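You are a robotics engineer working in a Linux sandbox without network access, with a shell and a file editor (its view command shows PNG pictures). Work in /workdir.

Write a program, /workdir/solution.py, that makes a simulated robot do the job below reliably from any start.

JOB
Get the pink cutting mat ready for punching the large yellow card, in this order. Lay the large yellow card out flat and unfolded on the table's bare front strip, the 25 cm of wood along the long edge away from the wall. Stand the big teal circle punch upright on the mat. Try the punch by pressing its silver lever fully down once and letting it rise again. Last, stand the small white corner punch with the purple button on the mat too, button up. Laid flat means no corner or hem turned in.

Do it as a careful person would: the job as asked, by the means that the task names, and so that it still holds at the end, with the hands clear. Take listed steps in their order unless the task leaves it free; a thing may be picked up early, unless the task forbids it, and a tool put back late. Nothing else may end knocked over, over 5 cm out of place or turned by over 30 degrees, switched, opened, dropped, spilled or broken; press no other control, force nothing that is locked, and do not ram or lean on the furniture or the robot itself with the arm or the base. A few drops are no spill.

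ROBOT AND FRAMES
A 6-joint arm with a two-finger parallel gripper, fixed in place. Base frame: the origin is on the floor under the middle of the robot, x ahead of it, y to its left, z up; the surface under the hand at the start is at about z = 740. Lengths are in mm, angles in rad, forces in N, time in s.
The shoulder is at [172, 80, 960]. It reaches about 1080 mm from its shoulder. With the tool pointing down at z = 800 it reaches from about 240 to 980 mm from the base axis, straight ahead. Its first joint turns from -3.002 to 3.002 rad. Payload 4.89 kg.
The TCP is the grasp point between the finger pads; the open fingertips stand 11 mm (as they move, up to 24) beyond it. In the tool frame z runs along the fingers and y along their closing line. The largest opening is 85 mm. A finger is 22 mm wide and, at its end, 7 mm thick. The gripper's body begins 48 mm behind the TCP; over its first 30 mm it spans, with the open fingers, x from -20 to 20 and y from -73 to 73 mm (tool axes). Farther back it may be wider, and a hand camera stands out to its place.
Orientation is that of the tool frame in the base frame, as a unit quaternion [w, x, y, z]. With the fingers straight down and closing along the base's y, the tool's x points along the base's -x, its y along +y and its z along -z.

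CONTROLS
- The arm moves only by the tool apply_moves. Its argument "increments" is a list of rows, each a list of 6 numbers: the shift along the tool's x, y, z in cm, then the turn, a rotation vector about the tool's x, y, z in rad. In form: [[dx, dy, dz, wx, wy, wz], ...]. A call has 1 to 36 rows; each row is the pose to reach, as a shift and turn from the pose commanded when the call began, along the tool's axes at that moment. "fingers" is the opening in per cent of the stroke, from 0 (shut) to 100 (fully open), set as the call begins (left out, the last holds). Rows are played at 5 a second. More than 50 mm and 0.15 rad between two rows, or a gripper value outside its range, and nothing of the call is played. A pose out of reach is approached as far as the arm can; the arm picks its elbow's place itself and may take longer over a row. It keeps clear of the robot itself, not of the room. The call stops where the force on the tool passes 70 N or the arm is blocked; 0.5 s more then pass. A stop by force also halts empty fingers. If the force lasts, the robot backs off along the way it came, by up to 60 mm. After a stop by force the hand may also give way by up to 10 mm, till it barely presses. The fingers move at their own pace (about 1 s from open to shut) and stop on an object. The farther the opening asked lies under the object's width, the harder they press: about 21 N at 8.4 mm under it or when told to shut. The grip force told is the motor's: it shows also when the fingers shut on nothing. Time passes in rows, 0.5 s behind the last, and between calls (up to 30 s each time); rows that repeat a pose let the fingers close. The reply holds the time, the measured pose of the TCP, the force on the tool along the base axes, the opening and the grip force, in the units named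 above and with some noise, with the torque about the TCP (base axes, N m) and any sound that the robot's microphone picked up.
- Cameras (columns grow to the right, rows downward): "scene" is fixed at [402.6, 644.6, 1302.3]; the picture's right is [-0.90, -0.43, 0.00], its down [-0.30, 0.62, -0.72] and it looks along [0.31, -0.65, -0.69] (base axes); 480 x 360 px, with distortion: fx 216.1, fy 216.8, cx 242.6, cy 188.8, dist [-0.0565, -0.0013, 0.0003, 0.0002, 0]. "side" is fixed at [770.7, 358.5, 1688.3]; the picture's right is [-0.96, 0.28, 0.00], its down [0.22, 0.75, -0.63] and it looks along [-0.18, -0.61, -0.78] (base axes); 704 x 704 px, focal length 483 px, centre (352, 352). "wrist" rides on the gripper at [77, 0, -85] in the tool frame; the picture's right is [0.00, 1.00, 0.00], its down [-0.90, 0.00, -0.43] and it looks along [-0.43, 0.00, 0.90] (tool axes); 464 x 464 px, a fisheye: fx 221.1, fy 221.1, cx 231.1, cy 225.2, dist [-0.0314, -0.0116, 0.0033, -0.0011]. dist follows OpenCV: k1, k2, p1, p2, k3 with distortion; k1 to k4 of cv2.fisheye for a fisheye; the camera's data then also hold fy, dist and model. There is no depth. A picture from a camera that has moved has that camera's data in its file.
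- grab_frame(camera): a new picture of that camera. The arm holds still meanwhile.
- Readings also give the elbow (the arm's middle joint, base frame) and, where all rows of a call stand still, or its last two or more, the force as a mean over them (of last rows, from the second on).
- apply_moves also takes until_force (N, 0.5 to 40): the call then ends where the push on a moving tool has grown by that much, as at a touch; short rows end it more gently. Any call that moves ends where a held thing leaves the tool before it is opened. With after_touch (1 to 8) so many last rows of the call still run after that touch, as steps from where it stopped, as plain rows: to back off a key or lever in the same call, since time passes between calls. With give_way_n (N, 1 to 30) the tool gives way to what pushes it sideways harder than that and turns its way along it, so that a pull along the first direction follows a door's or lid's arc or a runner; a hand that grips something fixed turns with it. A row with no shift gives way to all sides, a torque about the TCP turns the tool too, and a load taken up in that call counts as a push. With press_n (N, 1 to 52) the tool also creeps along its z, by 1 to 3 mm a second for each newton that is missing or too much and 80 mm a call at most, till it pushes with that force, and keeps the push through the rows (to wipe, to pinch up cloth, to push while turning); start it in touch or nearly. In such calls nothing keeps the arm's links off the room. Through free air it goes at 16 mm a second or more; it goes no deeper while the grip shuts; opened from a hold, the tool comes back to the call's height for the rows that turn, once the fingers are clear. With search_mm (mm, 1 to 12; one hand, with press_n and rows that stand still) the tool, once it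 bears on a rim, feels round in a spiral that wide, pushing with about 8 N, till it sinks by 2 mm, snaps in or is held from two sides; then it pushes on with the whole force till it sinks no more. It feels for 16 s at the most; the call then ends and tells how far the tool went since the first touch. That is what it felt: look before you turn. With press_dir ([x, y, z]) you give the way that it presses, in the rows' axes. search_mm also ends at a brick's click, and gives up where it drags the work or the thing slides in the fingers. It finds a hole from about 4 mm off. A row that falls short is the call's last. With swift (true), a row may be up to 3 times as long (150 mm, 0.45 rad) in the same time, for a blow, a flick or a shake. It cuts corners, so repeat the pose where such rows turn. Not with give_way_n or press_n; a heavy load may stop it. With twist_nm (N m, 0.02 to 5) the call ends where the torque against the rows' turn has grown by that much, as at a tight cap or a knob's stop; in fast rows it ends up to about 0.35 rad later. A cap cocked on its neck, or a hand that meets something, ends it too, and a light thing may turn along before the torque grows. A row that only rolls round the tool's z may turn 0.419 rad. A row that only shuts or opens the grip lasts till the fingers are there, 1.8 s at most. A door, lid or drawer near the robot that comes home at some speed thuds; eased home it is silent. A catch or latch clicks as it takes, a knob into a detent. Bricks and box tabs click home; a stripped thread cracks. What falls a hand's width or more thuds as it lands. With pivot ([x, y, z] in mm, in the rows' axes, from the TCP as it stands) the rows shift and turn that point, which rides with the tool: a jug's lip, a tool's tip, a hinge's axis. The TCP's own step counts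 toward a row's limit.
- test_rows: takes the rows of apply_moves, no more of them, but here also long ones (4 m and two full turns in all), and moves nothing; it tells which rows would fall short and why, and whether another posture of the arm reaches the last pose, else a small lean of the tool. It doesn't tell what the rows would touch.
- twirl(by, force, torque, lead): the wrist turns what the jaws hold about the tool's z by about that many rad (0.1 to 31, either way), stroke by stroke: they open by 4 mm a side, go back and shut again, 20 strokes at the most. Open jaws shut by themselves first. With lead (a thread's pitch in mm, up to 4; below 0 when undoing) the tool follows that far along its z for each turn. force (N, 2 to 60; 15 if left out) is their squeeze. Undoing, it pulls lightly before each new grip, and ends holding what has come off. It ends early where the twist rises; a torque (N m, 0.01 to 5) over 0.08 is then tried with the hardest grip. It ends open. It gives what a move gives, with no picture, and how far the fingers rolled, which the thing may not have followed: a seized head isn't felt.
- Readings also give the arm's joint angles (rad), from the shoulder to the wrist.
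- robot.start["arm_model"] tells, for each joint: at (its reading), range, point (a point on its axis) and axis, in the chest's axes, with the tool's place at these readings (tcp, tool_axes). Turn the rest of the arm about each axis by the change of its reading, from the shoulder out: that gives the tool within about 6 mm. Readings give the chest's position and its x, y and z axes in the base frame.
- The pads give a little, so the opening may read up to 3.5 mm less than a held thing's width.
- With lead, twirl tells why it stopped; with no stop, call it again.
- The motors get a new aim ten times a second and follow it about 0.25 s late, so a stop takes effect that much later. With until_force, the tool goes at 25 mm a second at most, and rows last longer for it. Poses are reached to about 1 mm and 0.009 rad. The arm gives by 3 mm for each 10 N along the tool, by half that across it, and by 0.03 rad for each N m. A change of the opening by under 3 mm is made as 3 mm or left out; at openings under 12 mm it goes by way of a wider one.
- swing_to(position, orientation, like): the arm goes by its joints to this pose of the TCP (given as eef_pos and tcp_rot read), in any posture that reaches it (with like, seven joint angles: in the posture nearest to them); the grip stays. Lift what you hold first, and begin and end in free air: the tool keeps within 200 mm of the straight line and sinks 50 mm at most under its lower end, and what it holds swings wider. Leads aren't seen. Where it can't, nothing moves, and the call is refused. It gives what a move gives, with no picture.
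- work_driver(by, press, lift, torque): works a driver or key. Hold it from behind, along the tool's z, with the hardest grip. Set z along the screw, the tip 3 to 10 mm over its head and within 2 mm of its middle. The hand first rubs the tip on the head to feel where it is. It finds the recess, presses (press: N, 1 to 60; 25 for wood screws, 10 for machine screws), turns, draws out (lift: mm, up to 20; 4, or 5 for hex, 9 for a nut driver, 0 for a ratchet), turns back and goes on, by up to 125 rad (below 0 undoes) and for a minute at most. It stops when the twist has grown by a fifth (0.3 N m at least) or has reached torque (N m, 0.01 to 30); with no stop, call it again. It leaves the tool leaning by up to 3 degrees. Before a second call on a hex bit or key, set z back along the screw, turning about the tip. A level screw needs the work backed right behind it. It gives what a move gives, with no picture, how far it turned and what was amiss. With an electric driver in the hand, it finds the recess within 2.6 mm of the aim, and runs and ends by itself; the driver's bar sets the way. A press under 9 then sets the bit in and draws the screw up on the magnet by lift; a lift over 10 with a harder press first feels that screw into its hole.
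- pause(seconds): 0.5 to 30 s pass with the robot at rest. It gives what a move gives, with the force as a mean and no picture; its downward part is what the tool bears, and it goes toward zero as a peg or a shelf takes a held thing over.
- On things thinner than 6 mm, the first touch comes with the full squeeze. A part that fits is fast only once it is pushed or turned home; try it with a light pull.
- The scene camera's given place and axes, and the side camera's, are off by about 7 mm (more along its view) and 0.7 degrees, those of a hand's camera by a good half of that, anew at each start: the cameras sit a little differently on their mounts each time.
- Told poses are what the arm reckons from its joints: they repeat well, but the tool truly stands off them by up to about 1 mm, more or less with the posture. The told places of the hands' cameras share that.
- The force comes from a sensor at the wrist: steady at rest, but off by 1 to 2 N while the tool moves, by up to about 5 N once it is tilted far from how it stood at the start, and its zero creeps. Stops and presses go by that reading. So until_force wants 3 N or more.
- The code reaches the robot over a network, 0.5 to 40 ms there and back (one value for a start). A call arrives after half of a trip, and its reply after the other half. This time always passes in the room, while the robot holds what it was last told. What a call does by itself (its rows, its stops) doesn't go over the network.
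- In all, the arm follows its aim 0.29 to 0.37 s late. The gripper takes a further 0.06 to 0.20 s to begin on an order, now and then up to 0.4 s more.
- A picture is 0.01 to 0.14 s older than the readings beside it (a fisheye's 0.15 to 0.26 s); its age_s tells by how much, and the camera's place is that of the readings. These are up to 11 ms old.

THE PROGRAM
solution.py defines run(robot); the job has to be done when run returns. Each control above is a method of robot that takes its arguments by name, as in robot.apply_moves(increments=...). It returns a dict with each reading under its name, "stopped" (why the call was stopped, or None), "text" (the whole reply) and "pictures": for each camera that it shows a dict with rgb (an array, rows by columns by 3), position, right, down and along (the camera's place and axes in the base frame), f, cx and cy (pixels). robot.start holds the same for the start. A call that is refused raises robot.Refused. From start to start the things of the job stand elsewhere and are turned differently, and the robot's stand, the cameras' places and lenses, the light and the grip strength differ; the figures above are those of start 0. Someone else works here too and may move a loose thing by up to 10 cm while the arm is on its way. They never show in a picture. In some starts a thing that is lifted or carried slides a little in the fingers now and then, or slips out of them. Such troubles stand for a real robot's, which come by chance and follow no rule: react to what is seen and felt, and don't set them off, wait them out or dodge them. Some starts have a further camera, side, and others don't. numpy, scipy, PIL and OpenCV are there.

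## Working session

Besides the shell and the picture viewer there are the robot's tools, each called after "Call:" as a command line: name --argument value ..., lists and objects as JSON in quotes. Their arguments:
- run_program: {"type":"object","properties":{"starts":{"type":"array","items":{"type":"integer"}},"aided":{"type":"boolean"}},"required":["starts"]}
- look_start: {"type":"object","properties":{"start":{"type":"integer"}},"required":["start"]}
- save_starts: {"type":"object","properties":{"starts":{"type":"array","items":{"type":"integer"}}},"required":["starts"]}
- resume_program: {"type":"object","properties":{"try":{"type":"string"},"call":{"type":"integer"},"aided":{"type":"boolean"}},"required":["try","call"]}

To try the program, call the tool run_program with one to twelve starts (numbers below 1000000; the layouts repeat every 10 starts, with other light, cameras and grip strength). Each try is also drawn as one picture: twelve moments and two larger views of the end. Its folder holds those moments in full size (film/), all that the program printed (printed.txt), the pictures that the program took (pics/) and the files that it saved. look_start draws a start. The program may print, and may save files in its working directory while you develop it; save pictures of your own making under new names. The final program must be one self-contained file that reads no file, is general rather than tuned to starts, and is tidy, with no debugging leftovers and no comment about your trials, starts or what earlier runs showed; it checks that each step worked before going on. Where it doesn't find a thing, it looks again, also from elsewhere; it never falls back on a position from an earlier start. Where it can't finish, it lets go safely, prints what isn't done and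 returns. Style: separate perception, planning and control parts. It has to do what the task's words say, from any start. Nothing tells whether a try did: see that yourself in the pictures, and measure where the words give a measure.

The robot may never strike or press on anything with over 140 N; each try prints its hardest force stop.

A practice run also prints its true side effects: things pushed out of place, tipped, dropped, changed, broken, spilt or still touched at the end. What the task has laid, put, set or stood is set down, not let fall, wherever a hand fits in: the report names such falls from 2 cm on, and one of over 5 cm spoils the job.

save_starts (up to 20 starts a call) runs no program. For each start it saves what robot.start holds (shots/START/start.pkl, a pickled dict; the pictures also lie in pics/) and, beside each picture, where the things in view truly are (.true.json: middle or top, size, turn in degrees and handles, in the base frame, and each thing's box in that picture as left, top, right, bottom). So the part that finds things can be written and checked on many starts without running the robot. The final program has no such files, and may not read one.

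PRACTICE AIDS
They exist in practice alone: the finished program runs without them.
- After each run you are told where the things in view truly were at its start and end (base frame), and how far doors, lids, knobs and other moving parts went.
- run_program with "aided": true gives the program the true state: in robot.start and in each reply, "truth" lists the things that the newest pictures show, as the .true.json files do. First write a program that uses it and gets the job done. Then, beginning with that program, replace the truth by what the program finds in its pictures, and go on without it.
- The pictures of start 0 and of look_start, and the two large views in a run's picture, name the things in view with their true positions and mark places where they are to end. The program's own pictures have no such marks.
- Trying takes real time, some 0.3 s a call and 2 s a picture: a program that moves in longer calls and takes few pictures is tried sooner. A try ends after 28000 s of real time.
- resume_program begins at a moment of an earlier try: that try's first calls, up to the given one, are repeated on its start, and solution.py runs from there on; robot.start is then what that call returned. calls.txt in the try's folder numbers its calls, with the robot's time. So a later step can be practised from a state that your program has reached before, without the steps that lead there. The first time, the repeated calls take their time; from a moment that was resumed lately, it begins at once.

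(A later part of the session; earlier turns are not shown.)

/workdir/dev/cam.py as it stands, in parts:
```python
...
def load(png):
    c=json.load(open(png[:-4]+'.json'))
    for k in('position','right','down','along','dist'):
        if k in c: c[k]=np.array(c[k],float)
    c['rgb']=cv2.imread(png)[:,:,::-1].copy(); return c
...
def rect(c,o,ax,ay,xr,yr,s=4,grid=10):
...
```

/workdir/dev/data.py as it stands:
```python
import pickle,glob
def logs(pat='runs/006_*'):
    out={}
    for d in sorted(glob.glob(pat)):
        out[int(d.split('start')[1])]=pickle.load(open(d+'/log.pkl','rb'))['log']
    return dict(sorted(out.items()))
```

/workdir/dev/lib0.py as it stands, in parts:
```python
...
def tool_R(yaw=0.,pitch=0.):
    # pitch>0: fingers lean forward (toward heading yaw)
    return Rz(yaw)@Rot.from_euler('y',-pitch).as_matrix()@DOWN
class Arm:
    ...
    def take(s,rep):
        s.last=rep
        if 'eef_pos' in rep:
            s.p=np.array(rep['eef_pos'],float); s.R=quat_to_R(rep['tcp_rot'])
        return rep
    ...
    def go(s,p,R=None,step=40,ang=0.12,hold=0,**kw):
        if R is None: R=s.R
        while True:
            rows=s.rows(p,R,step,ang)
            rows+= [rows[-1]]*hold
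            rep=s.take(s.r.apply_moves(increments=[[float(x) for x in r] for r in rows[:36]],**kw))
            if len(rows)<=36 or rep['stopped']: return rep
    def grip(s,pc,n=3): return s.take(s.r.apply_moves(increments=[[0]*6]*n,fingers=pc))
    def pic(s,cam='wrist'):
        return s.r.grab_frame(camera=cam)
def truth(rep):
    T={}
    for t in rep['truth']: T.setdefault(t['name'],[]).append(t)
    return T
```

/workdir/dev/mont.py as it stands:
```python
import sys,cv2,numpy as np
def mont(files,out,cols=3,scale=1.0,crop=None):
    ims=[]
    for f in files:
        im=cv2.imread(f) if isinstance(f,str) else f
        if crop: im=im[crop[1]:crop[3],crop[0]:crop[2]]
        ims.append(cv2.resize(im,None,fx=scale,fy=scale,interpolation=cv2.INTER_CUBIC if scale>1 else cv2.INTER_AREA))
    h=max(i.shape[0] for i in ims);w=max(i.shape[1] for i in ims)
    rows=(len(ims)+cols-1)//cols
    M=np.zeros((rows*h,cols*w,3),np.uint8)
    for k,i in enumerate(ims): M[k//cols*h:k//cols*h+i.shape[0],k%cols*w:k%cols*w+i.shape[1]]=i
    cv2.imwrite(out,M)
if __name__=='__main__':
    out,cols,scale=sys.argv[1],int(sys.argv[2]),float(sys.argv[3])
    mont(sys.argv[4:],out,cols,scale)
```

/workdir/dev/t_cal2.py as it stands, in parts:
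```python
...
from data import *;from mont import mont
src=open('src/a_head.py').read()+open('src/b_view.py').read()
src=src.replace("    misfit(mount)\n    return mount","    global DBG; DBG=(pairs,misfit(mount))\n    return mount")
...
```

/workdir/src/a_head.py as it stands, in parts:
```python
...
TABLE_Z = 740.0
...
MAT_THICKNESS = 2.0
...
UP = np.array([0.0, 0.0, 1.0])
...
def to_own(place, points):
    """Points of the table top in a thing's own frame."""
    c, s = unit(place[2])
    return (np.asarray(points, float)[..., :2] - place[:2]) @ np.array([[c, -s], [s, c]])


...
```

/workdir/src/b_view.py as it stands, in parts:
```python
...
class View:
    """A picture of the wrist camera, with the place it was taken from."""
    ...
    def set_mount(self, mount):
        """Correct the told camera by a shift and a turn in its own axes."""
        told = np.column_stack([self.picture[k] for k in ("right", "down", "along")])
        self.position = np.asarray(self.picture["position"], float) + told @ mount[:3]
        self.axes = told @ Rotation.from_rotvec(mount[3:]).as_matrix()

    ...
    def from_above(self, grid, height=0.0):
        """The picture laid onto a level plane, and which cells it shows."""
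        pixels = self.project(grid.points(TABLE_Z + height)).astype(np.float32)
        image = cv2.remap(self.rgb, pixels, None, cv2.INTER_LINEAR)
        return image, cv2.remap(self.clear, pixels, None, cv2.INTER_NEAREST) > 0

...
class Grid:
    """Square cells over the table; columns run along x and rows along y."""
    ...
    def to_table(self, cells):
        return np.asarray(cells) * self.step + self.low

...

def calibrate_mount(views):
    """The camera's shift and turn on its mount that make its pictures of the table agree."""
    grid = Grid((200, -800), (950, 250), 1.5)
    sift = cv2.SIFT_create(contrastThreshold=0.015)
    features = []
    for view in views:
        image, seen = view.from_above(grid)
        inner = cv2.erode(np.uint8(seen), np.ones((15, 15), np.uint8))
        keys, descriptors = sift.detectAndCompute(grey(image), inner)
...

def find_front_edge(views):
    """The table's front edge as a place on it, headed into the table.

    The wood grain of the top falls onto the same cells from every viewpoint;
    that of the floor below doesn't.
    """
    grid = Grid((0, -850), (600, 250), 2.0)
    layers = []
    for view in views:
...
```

View /workdir/m.png

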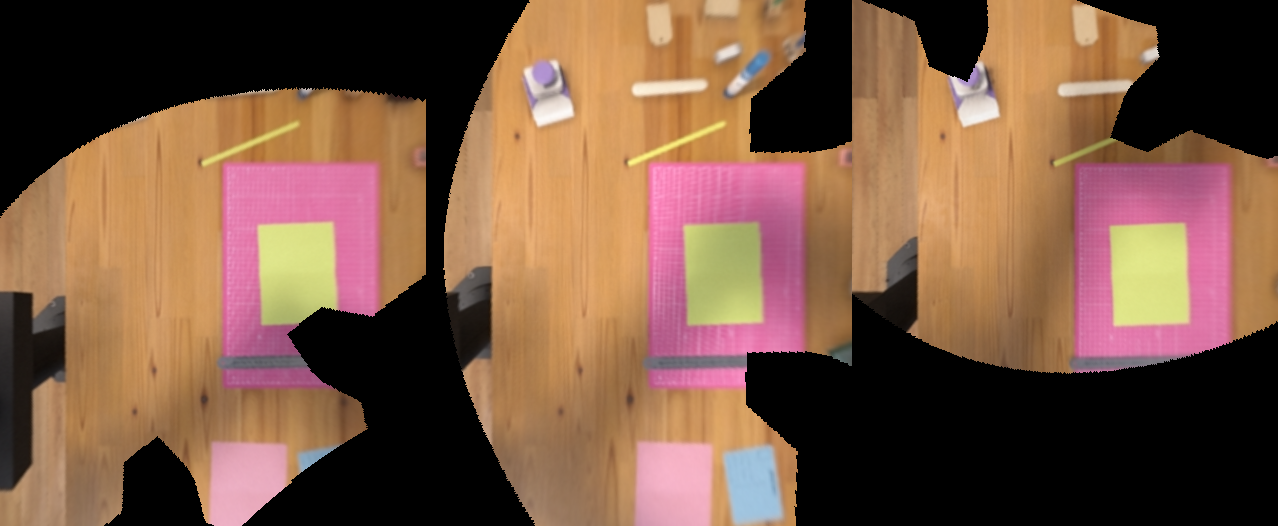

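```bash
cd /workdir; python3 - <<'E'
s=open('src/b_view.py').read()
i=s.index('def calibrate_mount'); j=s.index('def find_front_edge')
s=s[:i]+'''def calibrate_mount(views, mount):
    """The camera's shift and turn on its mount that make its pictures of the table agree."""
    grid = Grid((250, -750), (950, 200), 2.0)
    points = grid.points(TABLE_Z + MAT_THICKNESS)
    spread = np.repeat([4.0, 0.007], 3)
    for blur in (4.0, 4.0, 2.5, 2.5, 1.5, 1.5, 1.5, 1.5):
        layers = []
        for view in views:
            view.set_mount(mount)
            image, seen = view.from_above(grid, MAT_THICKNESS)
            colour = np.sqrt(np.float32(image) + 5)
            tint = cv2.GaussianBlur(colour[..., ::2] / colour[..., 1:2], (0, 0), blur)
            edges = tint - cv2.GaussianBlur(tint, (0, 0), 2 * blur)
            inner = cv2.erode(np.uint8(seen), np.ones((int(8 * blur),) * 2, np.uint8)) > 0
            layers.append((view, edges, inner))
        normal, pull = np.diag(spread ** -2.0), -mount / spread ** 2
        for (a, edges_a, seen_a), (b, edges_b, seen_b) in itertools.combinations(layers, 2):
            slope = np.stack(np.gradient(edges_a + edges_b, axis=(1, 0)), -1) / (2 * grid.step)
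            gap = edges_a - edges_b
            contrast = cv2.GaussianBlur((slope ** 2).sum((2, 3)), (0, 0), 2 * blur)
            misfit = cv2.GaussianBlur((gap ** 2).sum(2), (0, 0), 2 * blur) / (contrast + 1e-12)
            used = seen_a & seen_b & (contrast > (0.002 / blur) ** 2)
            weight = 0.01 / contrast[used] / (1 + misfit[used] / (1.5 * blur) ** 2) ** 2
            rows = slope[used] @ (_drift(a, points[used]) - _drift(b, points[used]))
            normal += np.einsum("n,nci,ncj->ij", weight, rows, rows, optimize=True)
            pull += np.einsum("n,nci,nc->i", weight, rows, gap[used], optimize=True)
        mount = mount + np.linalg.solve(normal, pull)
    for view in views:
        view.set_mount(mount)
    return mount


def _drift(view, points):
    """How these points of the table seem to move with each of the mount's six values."""
    sight = (points - view.position)[:, None]
    moves = np.concatenate([np.broadcast_to(view.axes.T, (len(points), 3, 3)),
                            np.cross(view.axes.T, sight)], axis=1)
    return (moves[..., :2] - moves[..., 2:] * sight[..., :2] / sight[..., 2:]).transpose(0, 2, 1)


'''+s[j:]
open('src/b_view.py','w').write(s)
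E
cat > dev/t_cal.py <<'E'
import sys,time;sys.path.insert(0,'dev')
from data import *;from mont import mont
exec(open('src/a_head.py').read()+open('src/b_view.py').read())
L=logs(); M={}; ims=[]
def carderr(v,t):
    c=np.array(t['centre']); g=Grid(c[:2]-150,c[:2]+150,0.5); im,seen=v.from_above(g,2.3)
    im=im.astype(float); d=(im[...,1]-im[...,2])/im.sum(2)
    lo=np.median(d[(d<0)&seen]); hi=np.median(d[(d>0.05)&seen])
    m=np.uint8((d>(lo+hi)/2)&seen); cs=max(cv2.findContours(m,0,2)[0],key=cv2.contourArea)
    r=cv2.minAreaRect(cs); return np.r_[g.to_table(r[0])-np.mean(t['corners'],0)[:2],np.sort(r[1])*0.5].round(1)
for s,l in L.items():
    V=[View(e['pic'],e['p'],e['R'],e['gap']) for e in l]; T=l[5]['truth']['perforated card']
    e0=carderr(V[5],T)
    t=time.time(); m=calibrate_mount(V[:3],np.zeros(6)); t1=time.time()-t
    e=find_front_edge(V[:3])
    V[5].set_mount(m); e1=carderr(V[5],T)
    m2=calibrate_mount(V,np.zeros(6)); M[s]=m2
    ex=l[-1]['truth']['table front strip']['top'][0]-125
    print(s,m[:3].round(1),np.degrees(m[3:]).round(2),'|',m2[:3].round(1),np.degrees(m2[3:]).round(2),'%.1f'%(t1),e0[:2],e1,carderr(V[5],T),'edge',[round(float(to_own(e,[ex,y])[0])) for y in (-700,100)])
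pickle.dump(M,open('dev/mounts.pkl','wb'))
E
python3 dev/t_cal.py
```

```text
0 [4.  1.8 1.2] [ 0.03 -0.05  0.54] | [ 5.3 -1.7  3.2] [-0.16  0.26 -0.24] 1.5 [ 1.5 -5. ] [  3.4  -0.6 154.4 203.5] [  1.1   1.6 152.7 201.2] edge [3, 10]
1 [4.6 0.6 3.2] [ 0.04 -0.46 -0.03] | [ 5.2 -0.7  3.7] [-0.05 -0.23 -0.55] 1.3 [ 0.6 -2.9] [  1.7  -0.7 153.3 201.8] [  0.8   0.6 152.9 201.1] edge [3, -4]
2 [-3.2  5.   0.1] [-0.2  -0.98  0.69] | [-0.8  4.4  0.8] [-0.21 -0.54 -0.51] 1.5 [-3.8  6.4] [  2.2  -1.1 152.6 201.1] [  1.7   2.2 151.9 200.5] edge [24, -18]
3 [4.8 3.3 1.1] [-0.01 -0.13  0.36] | [ 4.4  3.1 -0.9] [-0.15 -0.04  0.28] 1.5 [-3.7 -5. ] [ -0.2  -0.4 151.7 199.8] [ 2.000e-01 -5.000e-01  1.530e+02  2.011e+02] edge [20, -8]
4 [2.2 4.4 7.3] [ 0.22 -0.36  0.36] | [3.2 3.  9.6] [ 0.26 -0.11 -0.26] 1.4 [-2.  -0.4] [  2.6   0.3 154.2 203.3] [  1.4   2.  152.5 200.9] edge [16, 2]
5 [ 4.5 -0.4 -7.2] [-0.02  0.23  0.05] | [ 4.  -2.6 -6.7] [-0.19  0.38 -0.12] 1.4 [ 3.5 -6.2] [  2.1  -0.5 152.7 201.3] [  0.8  -0.4 152.1 200.6] edge [-15, 19]
6 [-5.9  4.3  0.5] [-0.11 -0.35  0.94] | [-3.6  2.6  0.5] [-0.27  0.11 -0.25] 1.6 [-2.9  4.5] [  2.3  -2.2 153.  201.3] [  1.2   1.4 152.7 201.2] edge [17, 3]
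7 [ 3.5  4.8 -1. ] [-0.25 -0.48  0.16] | [3.8 2.7 1.9] [-0.25 -0.3  -0.21] 1.4 [-2.8 -0.2] [  3.2   1.  154.7 203.9] [  1.4   2.  152.6 201.1] edge [15, 8]
8 [-3.9 -6.3  4.5] [ 0.01 -0.04  0.47] | [-2.8 -3.6 -2.7] [-0.19  0.19 -0.17] 1.4 [3.8 2.3] [ -1.9  -1.3 147.7 194.7] [  0.7   0.4 152.6 200.9] edge [-5, -12]
9 [ 1.  -2.7  5.7] [-0.32  0.04  0.07] | [ 1.2 -3.8  3.6] [-0.56  0.23 -0.29] 1.5 [ 1.2 -2.3] [  1.   -1.1 151.1 199.2] [  0.9  -0.3 152.3 200.8] edge [3, -4]
26 [ 2.   0.4 -1.6] [-0.68 -0.03  0.7 ] | [ 2.3 -2.2  0.7] [-0.74  0.15  0.35] 1.4 [-1.3 -3.5] [  2.2  -1.  154.3 203.4] [ 3.000e-01 -2.000e-01  1.525e+02  2.008e+02] edge [16, 2]
38 [4.2 4.7 7.3] [-0.47 -0.28  0.13] | [4.4 3.2 7.7] [-0.57 -0.13 -0.19] 1.3 [-6.6 -2.5] [  1.9   0.5 152.8 201.4] [  1.    1.2 152.2 200.8] edge [2, 16]
```

```bash
cd /workdir; cat > dev/t_geo.py <<'E'
import sys,time;sys.path.insert(0,'dev')
from data import *;from mont import mont
import cam
exec(open('src/a_head.py').read()+open('src/b_view.py').read())
L=logs(); M=pickle.load(open('dev/mounts.pkl','rb'))
def asc(v): 
    c=dict(v.picture); c['position']=v.position; c['right'],c['down'],c['along']=v.axes.T; return c
def frame(t):
    a=np.radians(t['yaw']+90);u=np.array([np.cos(a),np.sin(a),0]);return np.array([*t['centre'][:2],740.]),u,np.array([-u[1],u[0],0])
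ims=[]
for s,k in ((0,8),(3,8)):
    e=L[s][k]; v=View(e['pic'],e['p'],e['R'],e['gap'],M[s]); o,u,w=frame(e['truth']['circle punch'])
    ims.append(cam.rect(asc(v),o+UP*16,u,w,(-130,130),(-70,70),2.6))
    d=u*np.cos(0.419)+UP*np.sin(0.419); n=np.cross(d,w)
    ims.append(cam.rect(asc(v),o+u*-52+UP*76+n*6,d,w,(-50,210),(-70,70),2.6))
e=L[7][3]; v=View(e['pic'],e['p'],e['R'],e['gap'],M[7]); o,u,w=frame(e['truth']['corner rounder'])
ims.append(np.hstack([cam.rect(asc(v),o+UP*h,u,w,(-65,65),(-70,70),2.6) for h in (6,30)]))
e=L[7][4]; v2=View(e['pic'],e['p'],e['R'],e['gap'],M[7])
ims.append(np.hstack([cam.rect(asc(x),o+UP*46,u,w,(-65,65),(-70,70),2.6) for x in (v,v2)]))
mont(ims,'m.png',2)
E
python3 dev/t_geo.py
```

```text
(no output)
```

View /workdir/m.png

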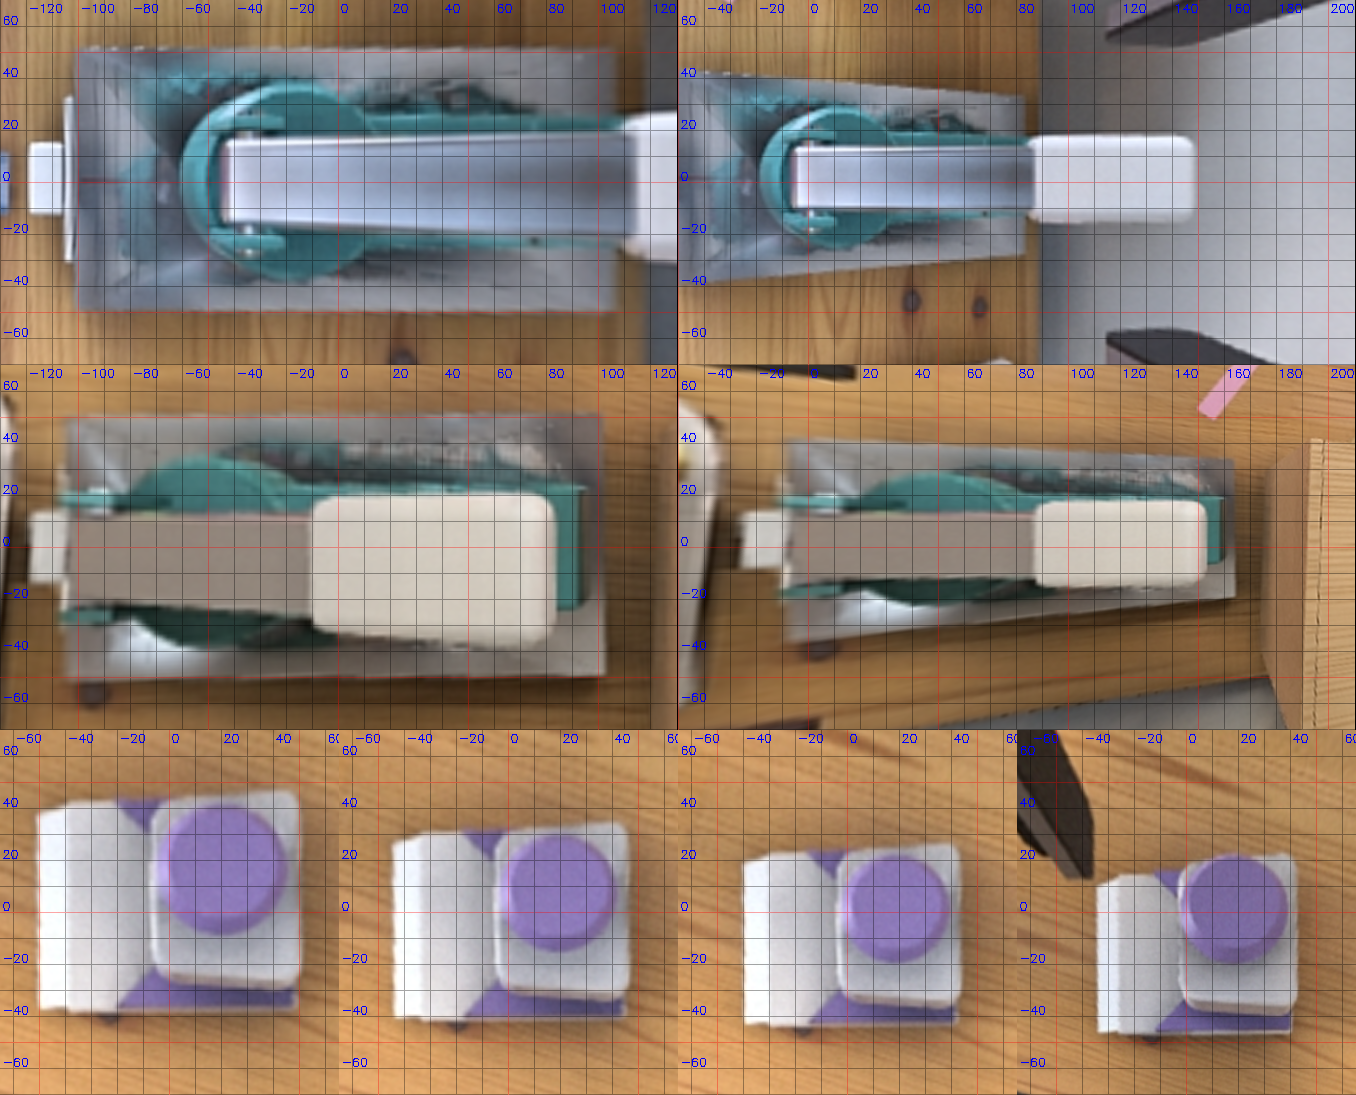

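```bash
cd /workdir; cat > dev/s1.py <<'E'
def run(robot):
    a=Arm(robot); z=np.array([0,0,1.])
    def state():
        T=truth(a.pic('side')); 
        if 'circle punch lever' not in T or 'circle punch' not in T: T=truth(a.pic('wrist'))
        l=T['circle punch lever'][0]; pv=np.array(l['pivot']); h=np.array(l['handles'][0]); d=h-pv
        u=d*[1,1,0]/np.linalg.norm(d[:2])
        return pv,u,np.degrees(np.arctan2(d[2],np.linalg.norm(d[:2]))),T['circle punch'][0],l['now']
    a.go([700,-130,1000],tool_R(0))
    for k,(s,n,pitch) in enumerate([(70,0,24),(71,4,24),(71,-6,24),(66,0,0),(62,0,-10),(66,12,-10),(80,0,-10),(95,0,-10),(95,0,24),(48,-38,24)]):
        pv,u,ang,P,now=state(); t=np.radians(24)
        R=tool_R(np.arctan2(u[1],u[0]),np.radians(pitch))
        g=pv+s*(u*np.cos(t)+z*np.sin(t))-R[:,2]*n
        a.go(g-R[:,2]*70,R,fingers=75); a.go(g,R,step=15,hold=2); a.grip(0,6)
        f0=np.array(a.last['mean force']);q0=np.array(a.last['torque'])
        a.go(g+z*35,step=6,hold=5)
        st=state()
        print((s,n,pitch),'gap',a.last['finger_gap'],'lever',round(st[2]-24,1),st[3]['tilt'],st[3]['foot_top_z'],st[4],'pivot move',st[0]-pv,a.last['mean force'],a.last['torque'],q0,end=' ')
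        if k==0: g=g-[600,0,0]; a.go(g+z*35,step=20,hold=3)
        a.take(robot.pause(seconds=5)); print('later',round(state()[2]-24,1))
        a.go(g,step=4,hold=2); a.grip(75,4); a.go(a.p-a.R[:,2]*70)
E
cat dev/lib0.py dev/s1.py > solution.py
```

```text
(no output)
```

Call:
run_program --starts '[4]' --aided true

```text
start 4: the program crashed; ended at 106 s after 44 calls; force stops 0; side effects: none; picture: runs/007_start4/film.png
truly, at the start (base frame, mm): perforated card middle [743.0, -254.0, 744.0], its own corners [[672.0, -151.0, 742.0], [664.0, -351.0, 742.0], [814.0, -357.0, 742.0], [822.0, -157.0, 742.0]], 100% lying open; table front strip top [410.0, -250.0, 740.0], turned -90.0 degrees; circle punch middle [1047.0, -80.0, 781.0], turned -90.0 degrees; pink cutting mat top [750.0, -250.0, 742.0], turned -90.0 degrees; circle punch lever middle [1071.0, -80.0, 850.0], turned to -0.0 degrees (shut 0.0, open 24.0); corner rounder middle [346.0, -607.0, 755.0], turned -32.0 degrees; steel ruler middle [751.0, -79.0, 742.0], turned 179.0 degrees; cutting mat middle [750.0, -250.0, 741.0], turned -90.0 degrees
truly, at the end (base frame, mm): perforated card middle [743.0, -254.0, 744.0], its own corners [[672.0, -151.0, 742.0], [664.0, -351.0, 742.0], [814.0, -357.0, 742.0], [822.0, -157.0, 742.0]], 100% lying open; table front strip top [410.0, -250.0, 740.0], turned -90.0 degrees; circle punch middle [1020.0, -85.0, 781.0], turned -89.0 degrees; pink cutting mat top [750.0, -250.0, 742.0], turned -90.0 degrees; circle punch lever middle [1044.0, -85.0, 850.0], turned to -0.0 degrees (shut 0.0, open 24.0); corner rounder middle [346.0, -607.0, 755.0], turned -32.0 degrees; circle punch ram middle [988.0, -85.0, 777.0], slid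 to -0.0 (shut 0.0, open 4.0); punch drawer middle [961.0, -85.0, 748.0], slid to 0.5 (shut 0.0, open 92.0); embosser lever middle [1079.0, -230.0, 835.0], turned to -0.0 degrees (shut 0.0, open 28.0); embosser upper die middle [1035.0, -230.0, 767.0], slid to -0.0 (shut 0.0, open 4.0); seal embosser middle [1076.0, -230.0, 774.0], turned -90.0 degrees; paper scrap middle [945.0, 35.0, 741.0], its own corners [[910.0, 49.0, 740.0], [973.0, 9.0, 742.0], [980.0, 21.0, 742.0], [917.0, 61.0, 740.0]], 100% lying open; stars drawer middle [1072.0, 111.0, 850.0], slid to 0.0 (shut 0.0, open 100.0); tags drawer middle [1072.0, 111.0, 804.0], slid to 0.0 (shut 0.0, open 100.0); spares drawer middle [1072.0, 111.0, 758.0], slid to 0.0 (shut 0.0, open 100.0); finished thank-you card middle [1085.0, 160.0, 884.0], its own corners [[1059.0, 221.0, 884.0], [1038.0, 113.0, 886.0], [1111.0, 99.0, 884.0], [1132.0, 207.0, 884.0]], 100% lying open
truly, parts that move: circle punch lever turns from 0 (shut) to 24 (open) degrees: -0 at the start, -0 to -0 on the way, -0 at the end; punch drawer slides from 0 (shut) to 92 (open) mm: 0 at the start, 0 to 0.5 on the way, 0.5 at the end; circle punch ram slides from 0 (shut) to 4 (open) mm: -0 at the start, -0 to -0 on the way, -0 at the end; embosser upper die slides from 0 (shut) to 4 (open) mm: -0 at the start, -0 to -0 on the way, -0 at the end; embosser lever turns from 0 (shut) to 28 (open) degrees: -0 at the start, -0 to -0 on the way, -0 at the end; stars drawer slides from 0 (shut) to 100 (open) mm: 0 at the start, 0 to 0 on the way, 0 at the end; tags drawer slides from 0 (shut) to 100 (open) mm: 0 at the start, 0 to 0 on the way, 0 at the end; spares drawer slides from 0 (shut) to 100 (open) mm: 0 at the start, 0 to 0 on the way, 0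 at the end
(70, 0, 24) gap 25.7 lever 0.0 0 [773.0, 857.0] -0.0 pivot move [ 0. -3. 33.] [-1.17, -0.81, -13.17] [0.08, -0.1, -0.01] [ 0.21  0.15 -0.04] later 0.0
(71, 4, 24) gap 25.7 lever 0.2 0 [774.0, 857.0] -0.0 pivot move [-1. -2. 34.] [-1.47, -0.51, -12.82] [0.04, -0.17, -0.02] [ 0.05 -0.39 -0.05] later 0.2
(71, -6, 24) gap 25.2 lever 0.2 0 [775.0, 859.0] -0.0 pivot move [ 0. -2. 35.] [-1.56, -0.47, -13.03] [0.04, -0.15, -0.02] [0.   0.27 0.01] later 0.2
Traceback (most recent call last):
  File "solution.py", line 55, in run
    print((s,n,pitch),'gap',a.last['finger_gap'],'lever',round(st[2]-24,1),st[3]['tilt'],st[3]['foot_top_z'],st[4],'pivot move',st[0]-pv,a.last['mean force'],a.last['torque'],q0,end=' ')
                                                                                                                                         ~~~~~~^^^^^^^^^^^^^^
KeyError: 'mean force'
```

```bash
cd /workdir; cat $(ls -d runs/* | tail -1)/printed.txt | cut -c1-220
```

```text
(70, 0, 24) gap 25.7 lever 0.0 0 [773.0, 857.0] -0.0 pivot move [ 0. -3. 33.] [-1.17, -0.81, -13.17] [0.08, -0.1, -0.01] [ 0.21  0.15 -0.04] later 0.0
(71, 4, 24) gap 25.7 lever 0.2 0 [774.0, 857.0] -0.0 pivot move [-1. -2. 34.] [-1.47, -0.51, -12.82] [0.04, -0.17, -0.02] [ 0.05 -0.39 -0.05] later 0.2
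(71, -6, 24) gap 25.2 lever 0.2 0 [775.0, 859.0] -0.0 pivot move [ 0. -2. 35.] [-1.56, -0.47, -13.03] [0.04, -0.15, -0.02] [0.   0.27 0.01] later 0.2
Traceback (most recent call last):
  File "solution.py", line 55, in run
    print((s,n,pitch),'gap',a.last['finger_gap'],'lever',round(st[2]-24,1),st[3]['tilt'],st[3]['foot_top_z'],st[4],'pivot move',st[0]-pv,a.last['mean force'],a.last['torque'],q0,end=' ')
                                                                                                                                         ~~~~~~^^^^^^^^^^^^^^
KeyError: 'mean force'
```

```bash
cd /workdir; cat runs/007_start4/calls.txt | tr '\n' ';'; python3 dev/mont.py m.png 4 0.6 runs/007_start4/film/*.png
```

```text
1 1.7 s apply_moves;2 1.7 s grab_frame;3 4.3 s apply_moves;4 6.3 s apply_moves;5 8.9 s apply_moves;6 12.6 s apply_moves;7 12.7 s grab_frame;8 14.1 s apply_moves;9 19.6 s pause;10 19.6 s grab_frame;11 28.4 s apply_moves;12 36.2 s apply_moves;13 44.0 s apply_moves;14 49.5 s apply_moves;15 51.9 s apply_moves;16 52.9 s apply_moves;17 52.9 s grab_frame;18 56.7 s apply_moves;19 58.8 s apply_moves;20 61.4 s apply_moves;21 65.1 s apply_moves;22 65.1 s grab_frame;23 70.7 s pause;24 70.7 s grab_frame;25 73.5 s apply_moves;26 75.6 s apply_moves;27 77.5 s apply_moves;28 77.5 s grab_frame;29 78.5 s apply_moves;30 80.5 s apply_moves;31 83.2 s apply_moves;32 86.9 s apply_moves;33 86.9 s grab_frame;34 92.4 s pause;35 92.5 s grab_frame;36 95.3 s apply_moves;37 98.2 s apply_moves;38 99.2 s apply_moves;39 99.2 s grab_frame;40 100.5 s apply_moves;41 101.6 s apply_moves;42 104.5 s apply_moves;43 105.9 s apply_moves;44 105.9 s grab_frame;
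```

View /workdir/m.png

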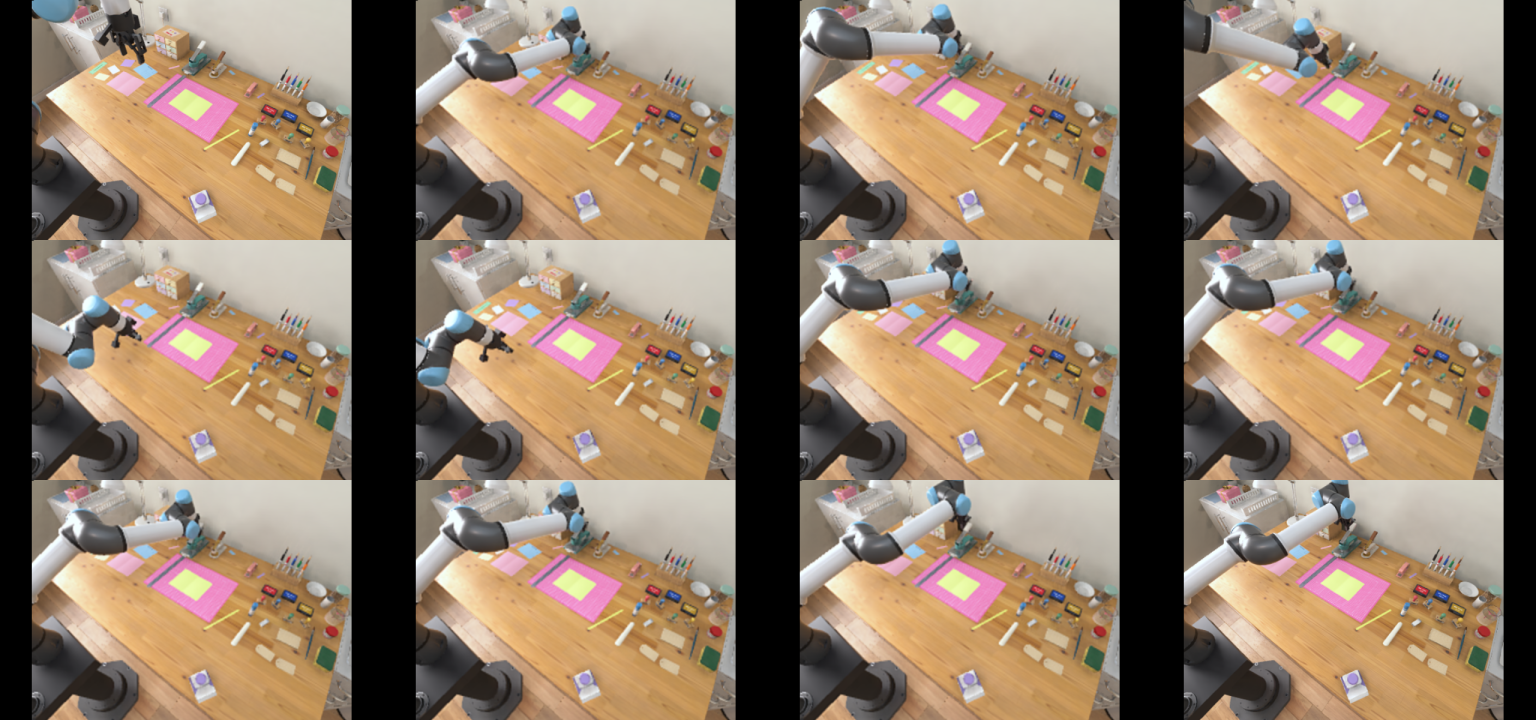

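```bash
cd /workdir; cat > dev/s1.py <<'E'
def run(robot):
    a=Arm(robot); z=np.array([0,0,1.])
    def state():
        T=truth(a.pic('side')); 
        if 'circle punch lever' not in T or 'circle punch' not in T: T=truth(a.pic('wrist'))
        l=T['circle punch lever'][0]; pv=np.array(l['pivot']); h=np.array(l['handles'][0]); d=h-pv
        u=d*[1,1,0]/np.linalg.norm(d[:2])
        return pv,u,np.degrees(np.arctan2(d[2],np.linalg.norm(d[:2]))),T['circle punch'][0],l['now']
    a.go([700,-130,1000],tool_R(0))
    todo=[(70,0,24),(67,0,24),(64,0,24),(66,0,0),(62,0,-10),(66,12,-10),(80,0,-10),(95,0,24),(48,-38,24)]
    while todo:
        s,n,pitch=todo[0]
        pv,u,ang,P,now=state(); t=np.radians(24)
        R=tool_R(np.arctan2(u[1],u[0]),np.radians(pitch))
        g=pv+s*(u*np.cos(t)+z*np.sin(t))-R[:,2]*n
        a.go(g-R[:,2]*70,R,fingers=75); a.go(g,R,step=15,hold=2); a.grip(0,6)
        f0=np.array(a.last['force']);q0=np.array(a.last['torque'])
        a.go(g+z*35,step=6,hold=5)
        st=state()
        print((s,n,pitch),a.last['stopped'],'gap',a.last['finger_gap'],a.last['finger_force'],'lever',round(st[2]-24,1),st[3]['foot_top_z'],st[4],'pivot move',st[0]-pv,a.last['force'],a.last['torque'],q0,end=' ')
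        if g[0]>700: 
            g=g*[0,1,1]+[480,0,0]; a.go(g+z*35,step=20,hold=3)
            if a.last['stopped']:
                print(a.last['text']); a.pic(); a.grip(75,4); a.go(a.p-a.R[:,2]*70); continue
        todo.pop(0)
        a.take(robot.pause(seconds=5)); print('later',round(state()[2]-24,1),a.last['stopped'])
        a.go(g,step=4,hold=2); a.grip(75,4); a.go(a.p-a.R[:,2]*70)
E
cat dev/lib0.py dev/s1.py > solution.py
```

```text
(no output)
```

Call:
run_program --starts '[4]' --aided true

```text
start 4: the program ran to its end; ended at 196 s after 101 calls; force stops 0; side effects: none; picture: runs/008_start4/film.png
truly, at the start (base frame, mm): perforated card middle [743.0, -254.0, 744.0], its own corners [[672.0, -151.0, 742.0], [664.0, -351.0, 742.0], [814.0, -357.0, 742.0], [822.0, -157.0, 742.0]], 100% lying open; table front strip top [410.0, -250.0, 740.0], turned -90.0 degrees; circle punch middle [1047.0, -80.0, 781.0], turned -90.0 degrees; pink cutting mat top [750.0, -250.0, 742.0], turned -90.0 degrees; circle punch lever middle [1071.0, -80.0, 850.0], turned to -0.0 degrees (shut 0.0, open 24.0); corner rounder middle [346.0, -607.0, 755.0], turned -32.0 degrees; steel ruler middle [751.0, -79.0, 742.0], turned 179.0 degrees; cutting mat middle [750.0, -250.0, 741.0], turned -90.0 degrees
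truly, at the end (base frame, mm): perforated card middle [743.0, -254.0, 744.0], its own corners [[672.0, -151.0, 742.0], [664.0, -351.0, 742.0], [814.0, -357.0, 742.0], [822.0, -157.0, 742.0]], 100% lying open; table front strip top [410.0, -250.0, 740.0], turned -90.0 degrees; circle punch middle [465.0, -87.0, 781.0], turned -92.0 degrees; pink cutting mat top [750.0, -250.0, 742.0], turned -90.0 degrees; circle punch lever middle [488.0, -88.0, 850.0], turned to -0.0 degrees (shut 0.0, open 24.0); corner rounder middle [346.0, -607.0, 755.0], turned -32.0 degrees; punch drawer middle [406.0, -85.0, 748.0], slid to 0.5 (shut 0.0, open 92.0); steel ruler middle [751.0, -79.0, 742.0], turned 179.0 degrees; perforated card middle [645.0, 185.0, 742.0], its own corners [[567.0, 282.0, 740.0], [574.0, 82.0, 740.0], [723.0, 88.0, 740.0], [717.0, 287.0, 740.0]], 100% lying open; cutting mat middle [750.0, -250.0, 741.0], turned -90.0 degrees
truly, parts that move: circle punch lever turns from 0 (shut) to 24 (open) degrees: -0 at the start, -0 to -0 on the way, -0 at the end; punch drawer slides from 0 (shut) to 92 (open) mm: 0 at the start, 0 to 0.5 on the way, 0.5 at the end; circle punch ram slides from 0 (shut) to 4 (open) mm: -0 at the start, -0 to -0 on the way, -0 at the end; embosser upper die slides from 0 (shut) to 4 (open) mm: -0 at the start, -0 to -0 on the way, -0 at the end; embosser lever turns from 0 (shut) to 28 (open) degrees: -0 at the start, -0 to -0 on the way, -0 at the end; stars drawer slides from 0 (shut) to 100 (open) mm: 0 at the start, 0 to 0 on the way, 0 at the end; tags drawer slides from 0 (shut) to 100 (open) mm: 0 at the start, 0 to 0 on the way, 0 at the end; spares drawer slides from 0 (shut) to 100 (open) mm: 0 at the start, 0 to 0 on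 the way, 0 at the end
(70, 0, 24) None gap 25.7 35.9 lever 0.2 [774.0, 858.0] -0.0 pivot move [-1. -3. 35.] [-1.1, -0.1, -13.5] [0.02, -0.13, -0.02] [0.08 0.25 0.03] later 0.0 None
(67, 0, 24) None gap 25.7 36.7 lever -0.2 [775.0, 858.0] -0.0 pivot move [ 0. -1. 35.] [-1.2, -0.9, -13.4] [0.11, -0.08, 0.0] [ 0.54 -0.11  0.14] later -0.2 None
(64, 0, 24) None gap 25.7 35.8 lever 0.0 [774.0, 859.0] -0.0 pivot move [-1. -1. 35.] [-1.1, -0.7, -13.0] [0.07, 0.0, 0.01] [-0.22 -0.22  0.31] later 0.0 None
(66, 0, 0) None gap 25.7 36.5 lever -11.0 [756.0, 876.0] -0.0 pivot move [-3. -1. 44.] [-0.4, 0.4, -13.7] [-0.08, -0.16, -0.01] [-0.13 -0.29  0.18] later -11.0 None
(62, 0, -10) None gap 25.7 35.6 lever -18.2 [743.0, 886.0] -0.0 pivot move [-2. -1. 48.] [-0.1, 0.9, -13.3] [-0.14, -0.16, 0.03] [-0.29  0.01 -0.11] later -18.2 None
(66, 12, -10) None gap 26.0 36.1 lever -3.0 [769.0, 863.0] -0.0 pivot move [-1. -1. 37.] [-0.8, 0.7, -13.7] [-0.1, -0.13, 0.04] [-0.03 -0.08 -0.11] later -3.0 None
(80, 0, -10) None gap 33.7 36.2 lever 1.1 [770.0, 858.0] -0.0 pivot move [ 0. -2. 32.] [0.0, 0.9, -14.0] [-0.13, -0.08, 0.04] [ 0.42 -0.15  0.13] later 1.5 None
(95, 0, 24) None gap 33.7 35.8 lever 0.6 [775.0, 860.0] -0.0 pivot move [ 0. -2. 35.] [-1.1, -0.1, -13.0] [0.0, -0.37, -0.03] [ 0.01 -0.11  0.03] later 0.6 None
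(48, -38, 24) None gap 44.0 35.1 lever -0.2 [775.0, 859.0] -0.0 pivot move [ 0. -2. 36.] [-1.6, -0.2, -12.6] [0.04, -0.09, -0.02] [ 0.31  0.11 -0.25] later -0.2 None
```

```bash
cd /workdir; cat $(ls -d runs/* | tail -1)/printed.txt | cut -c1-320
```

```text
(70, 0, 24) None gap 25.7 35.9 lever 0.2 [774.0, 858.0] -0.0 pivot move [-1. -3. 35.] [-1.1, -0.1, -13.5] [0.02, -0.13, -0.02] [0.08 0.25 0.03] later 0.0 None
(67, 0, 24) None gap 25.7 36.7 lever -0.2 [775.0, 858.0] -0.0 pivot move [ 0. -1. 35.] [-1.2, -0.9, -13.4] [0.11, -0.08, 0.0] [ 0.54 -0.11  0.14] later -0.2 None
(64, 0, 24) None gap 25.7 35.8 lever 0.0 [774.0, 859.0] -0.0 pivot move [-1. -1. 35.] [-1.1, -0.7, -13.0] [0.07, 0.0, 0.01] [-0.22 -0.22  0.31] later 0.0 None
(66, 0, 0) None gap 25.7 36.5 lever -11.0 [756.0, 876.0] -0.0 pivot move [-3. -1. 44.] [-0.4, 0.4, -13.7] [-0.08, -0.16, -0.01] [-0.13 -0.29  0.18] later -11.0 None
(62, 0, -10) None gap 25.7 35.6 lever -18.2 [743.0, 886.0] -0.0 pivot move [-2. -1. 48.] [-0.1, 0.9, -13.3] [-0.14, -0.16, 0.03] [-0.29  0.01 -0.11] later -18.2 None
(66, 12, -10) None gap 26.0 36.1 lever -3.0 [769.0, 863.0] -0.0 pivot move [-1. -1. 37.] [-0.8, 0.7, -13.7] [-0.1, -0.13, 0.04] [-0.03 -0.08 -0.11] later -3.0 None
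(80, 0, -10) None gap 33.7 36.2 lever 1.1 [770.0, 858.0] -0.0 pivot move [ 0. -2. 32.] [0.0, 0.9, -14.0] [-0.13, -0.08, 0.04] [ 0.42 -0.15  0.13] later 1.5 None
(95, 0, 24) None gap 33.7 35.8 lever 0.6 [775.0, 860.0] -0.0 pivot move [ 0. -2. 35.] [-1.1, -0.1, -13.0] [0.0, -0.37, -0.03] [ 0.01 -0.11  0.03] later 0.6 None
(48, -38, 24) None gap 44.0 35.1 lever -0.2 [775.0, 859.0] -0.0 pivot move [ 0. -2. 36.] [-1.6, -0.2, -12.6] [0.04, -0.09, -0.02] [ 0.31  0.11 -0.25] later -0.2 None
```

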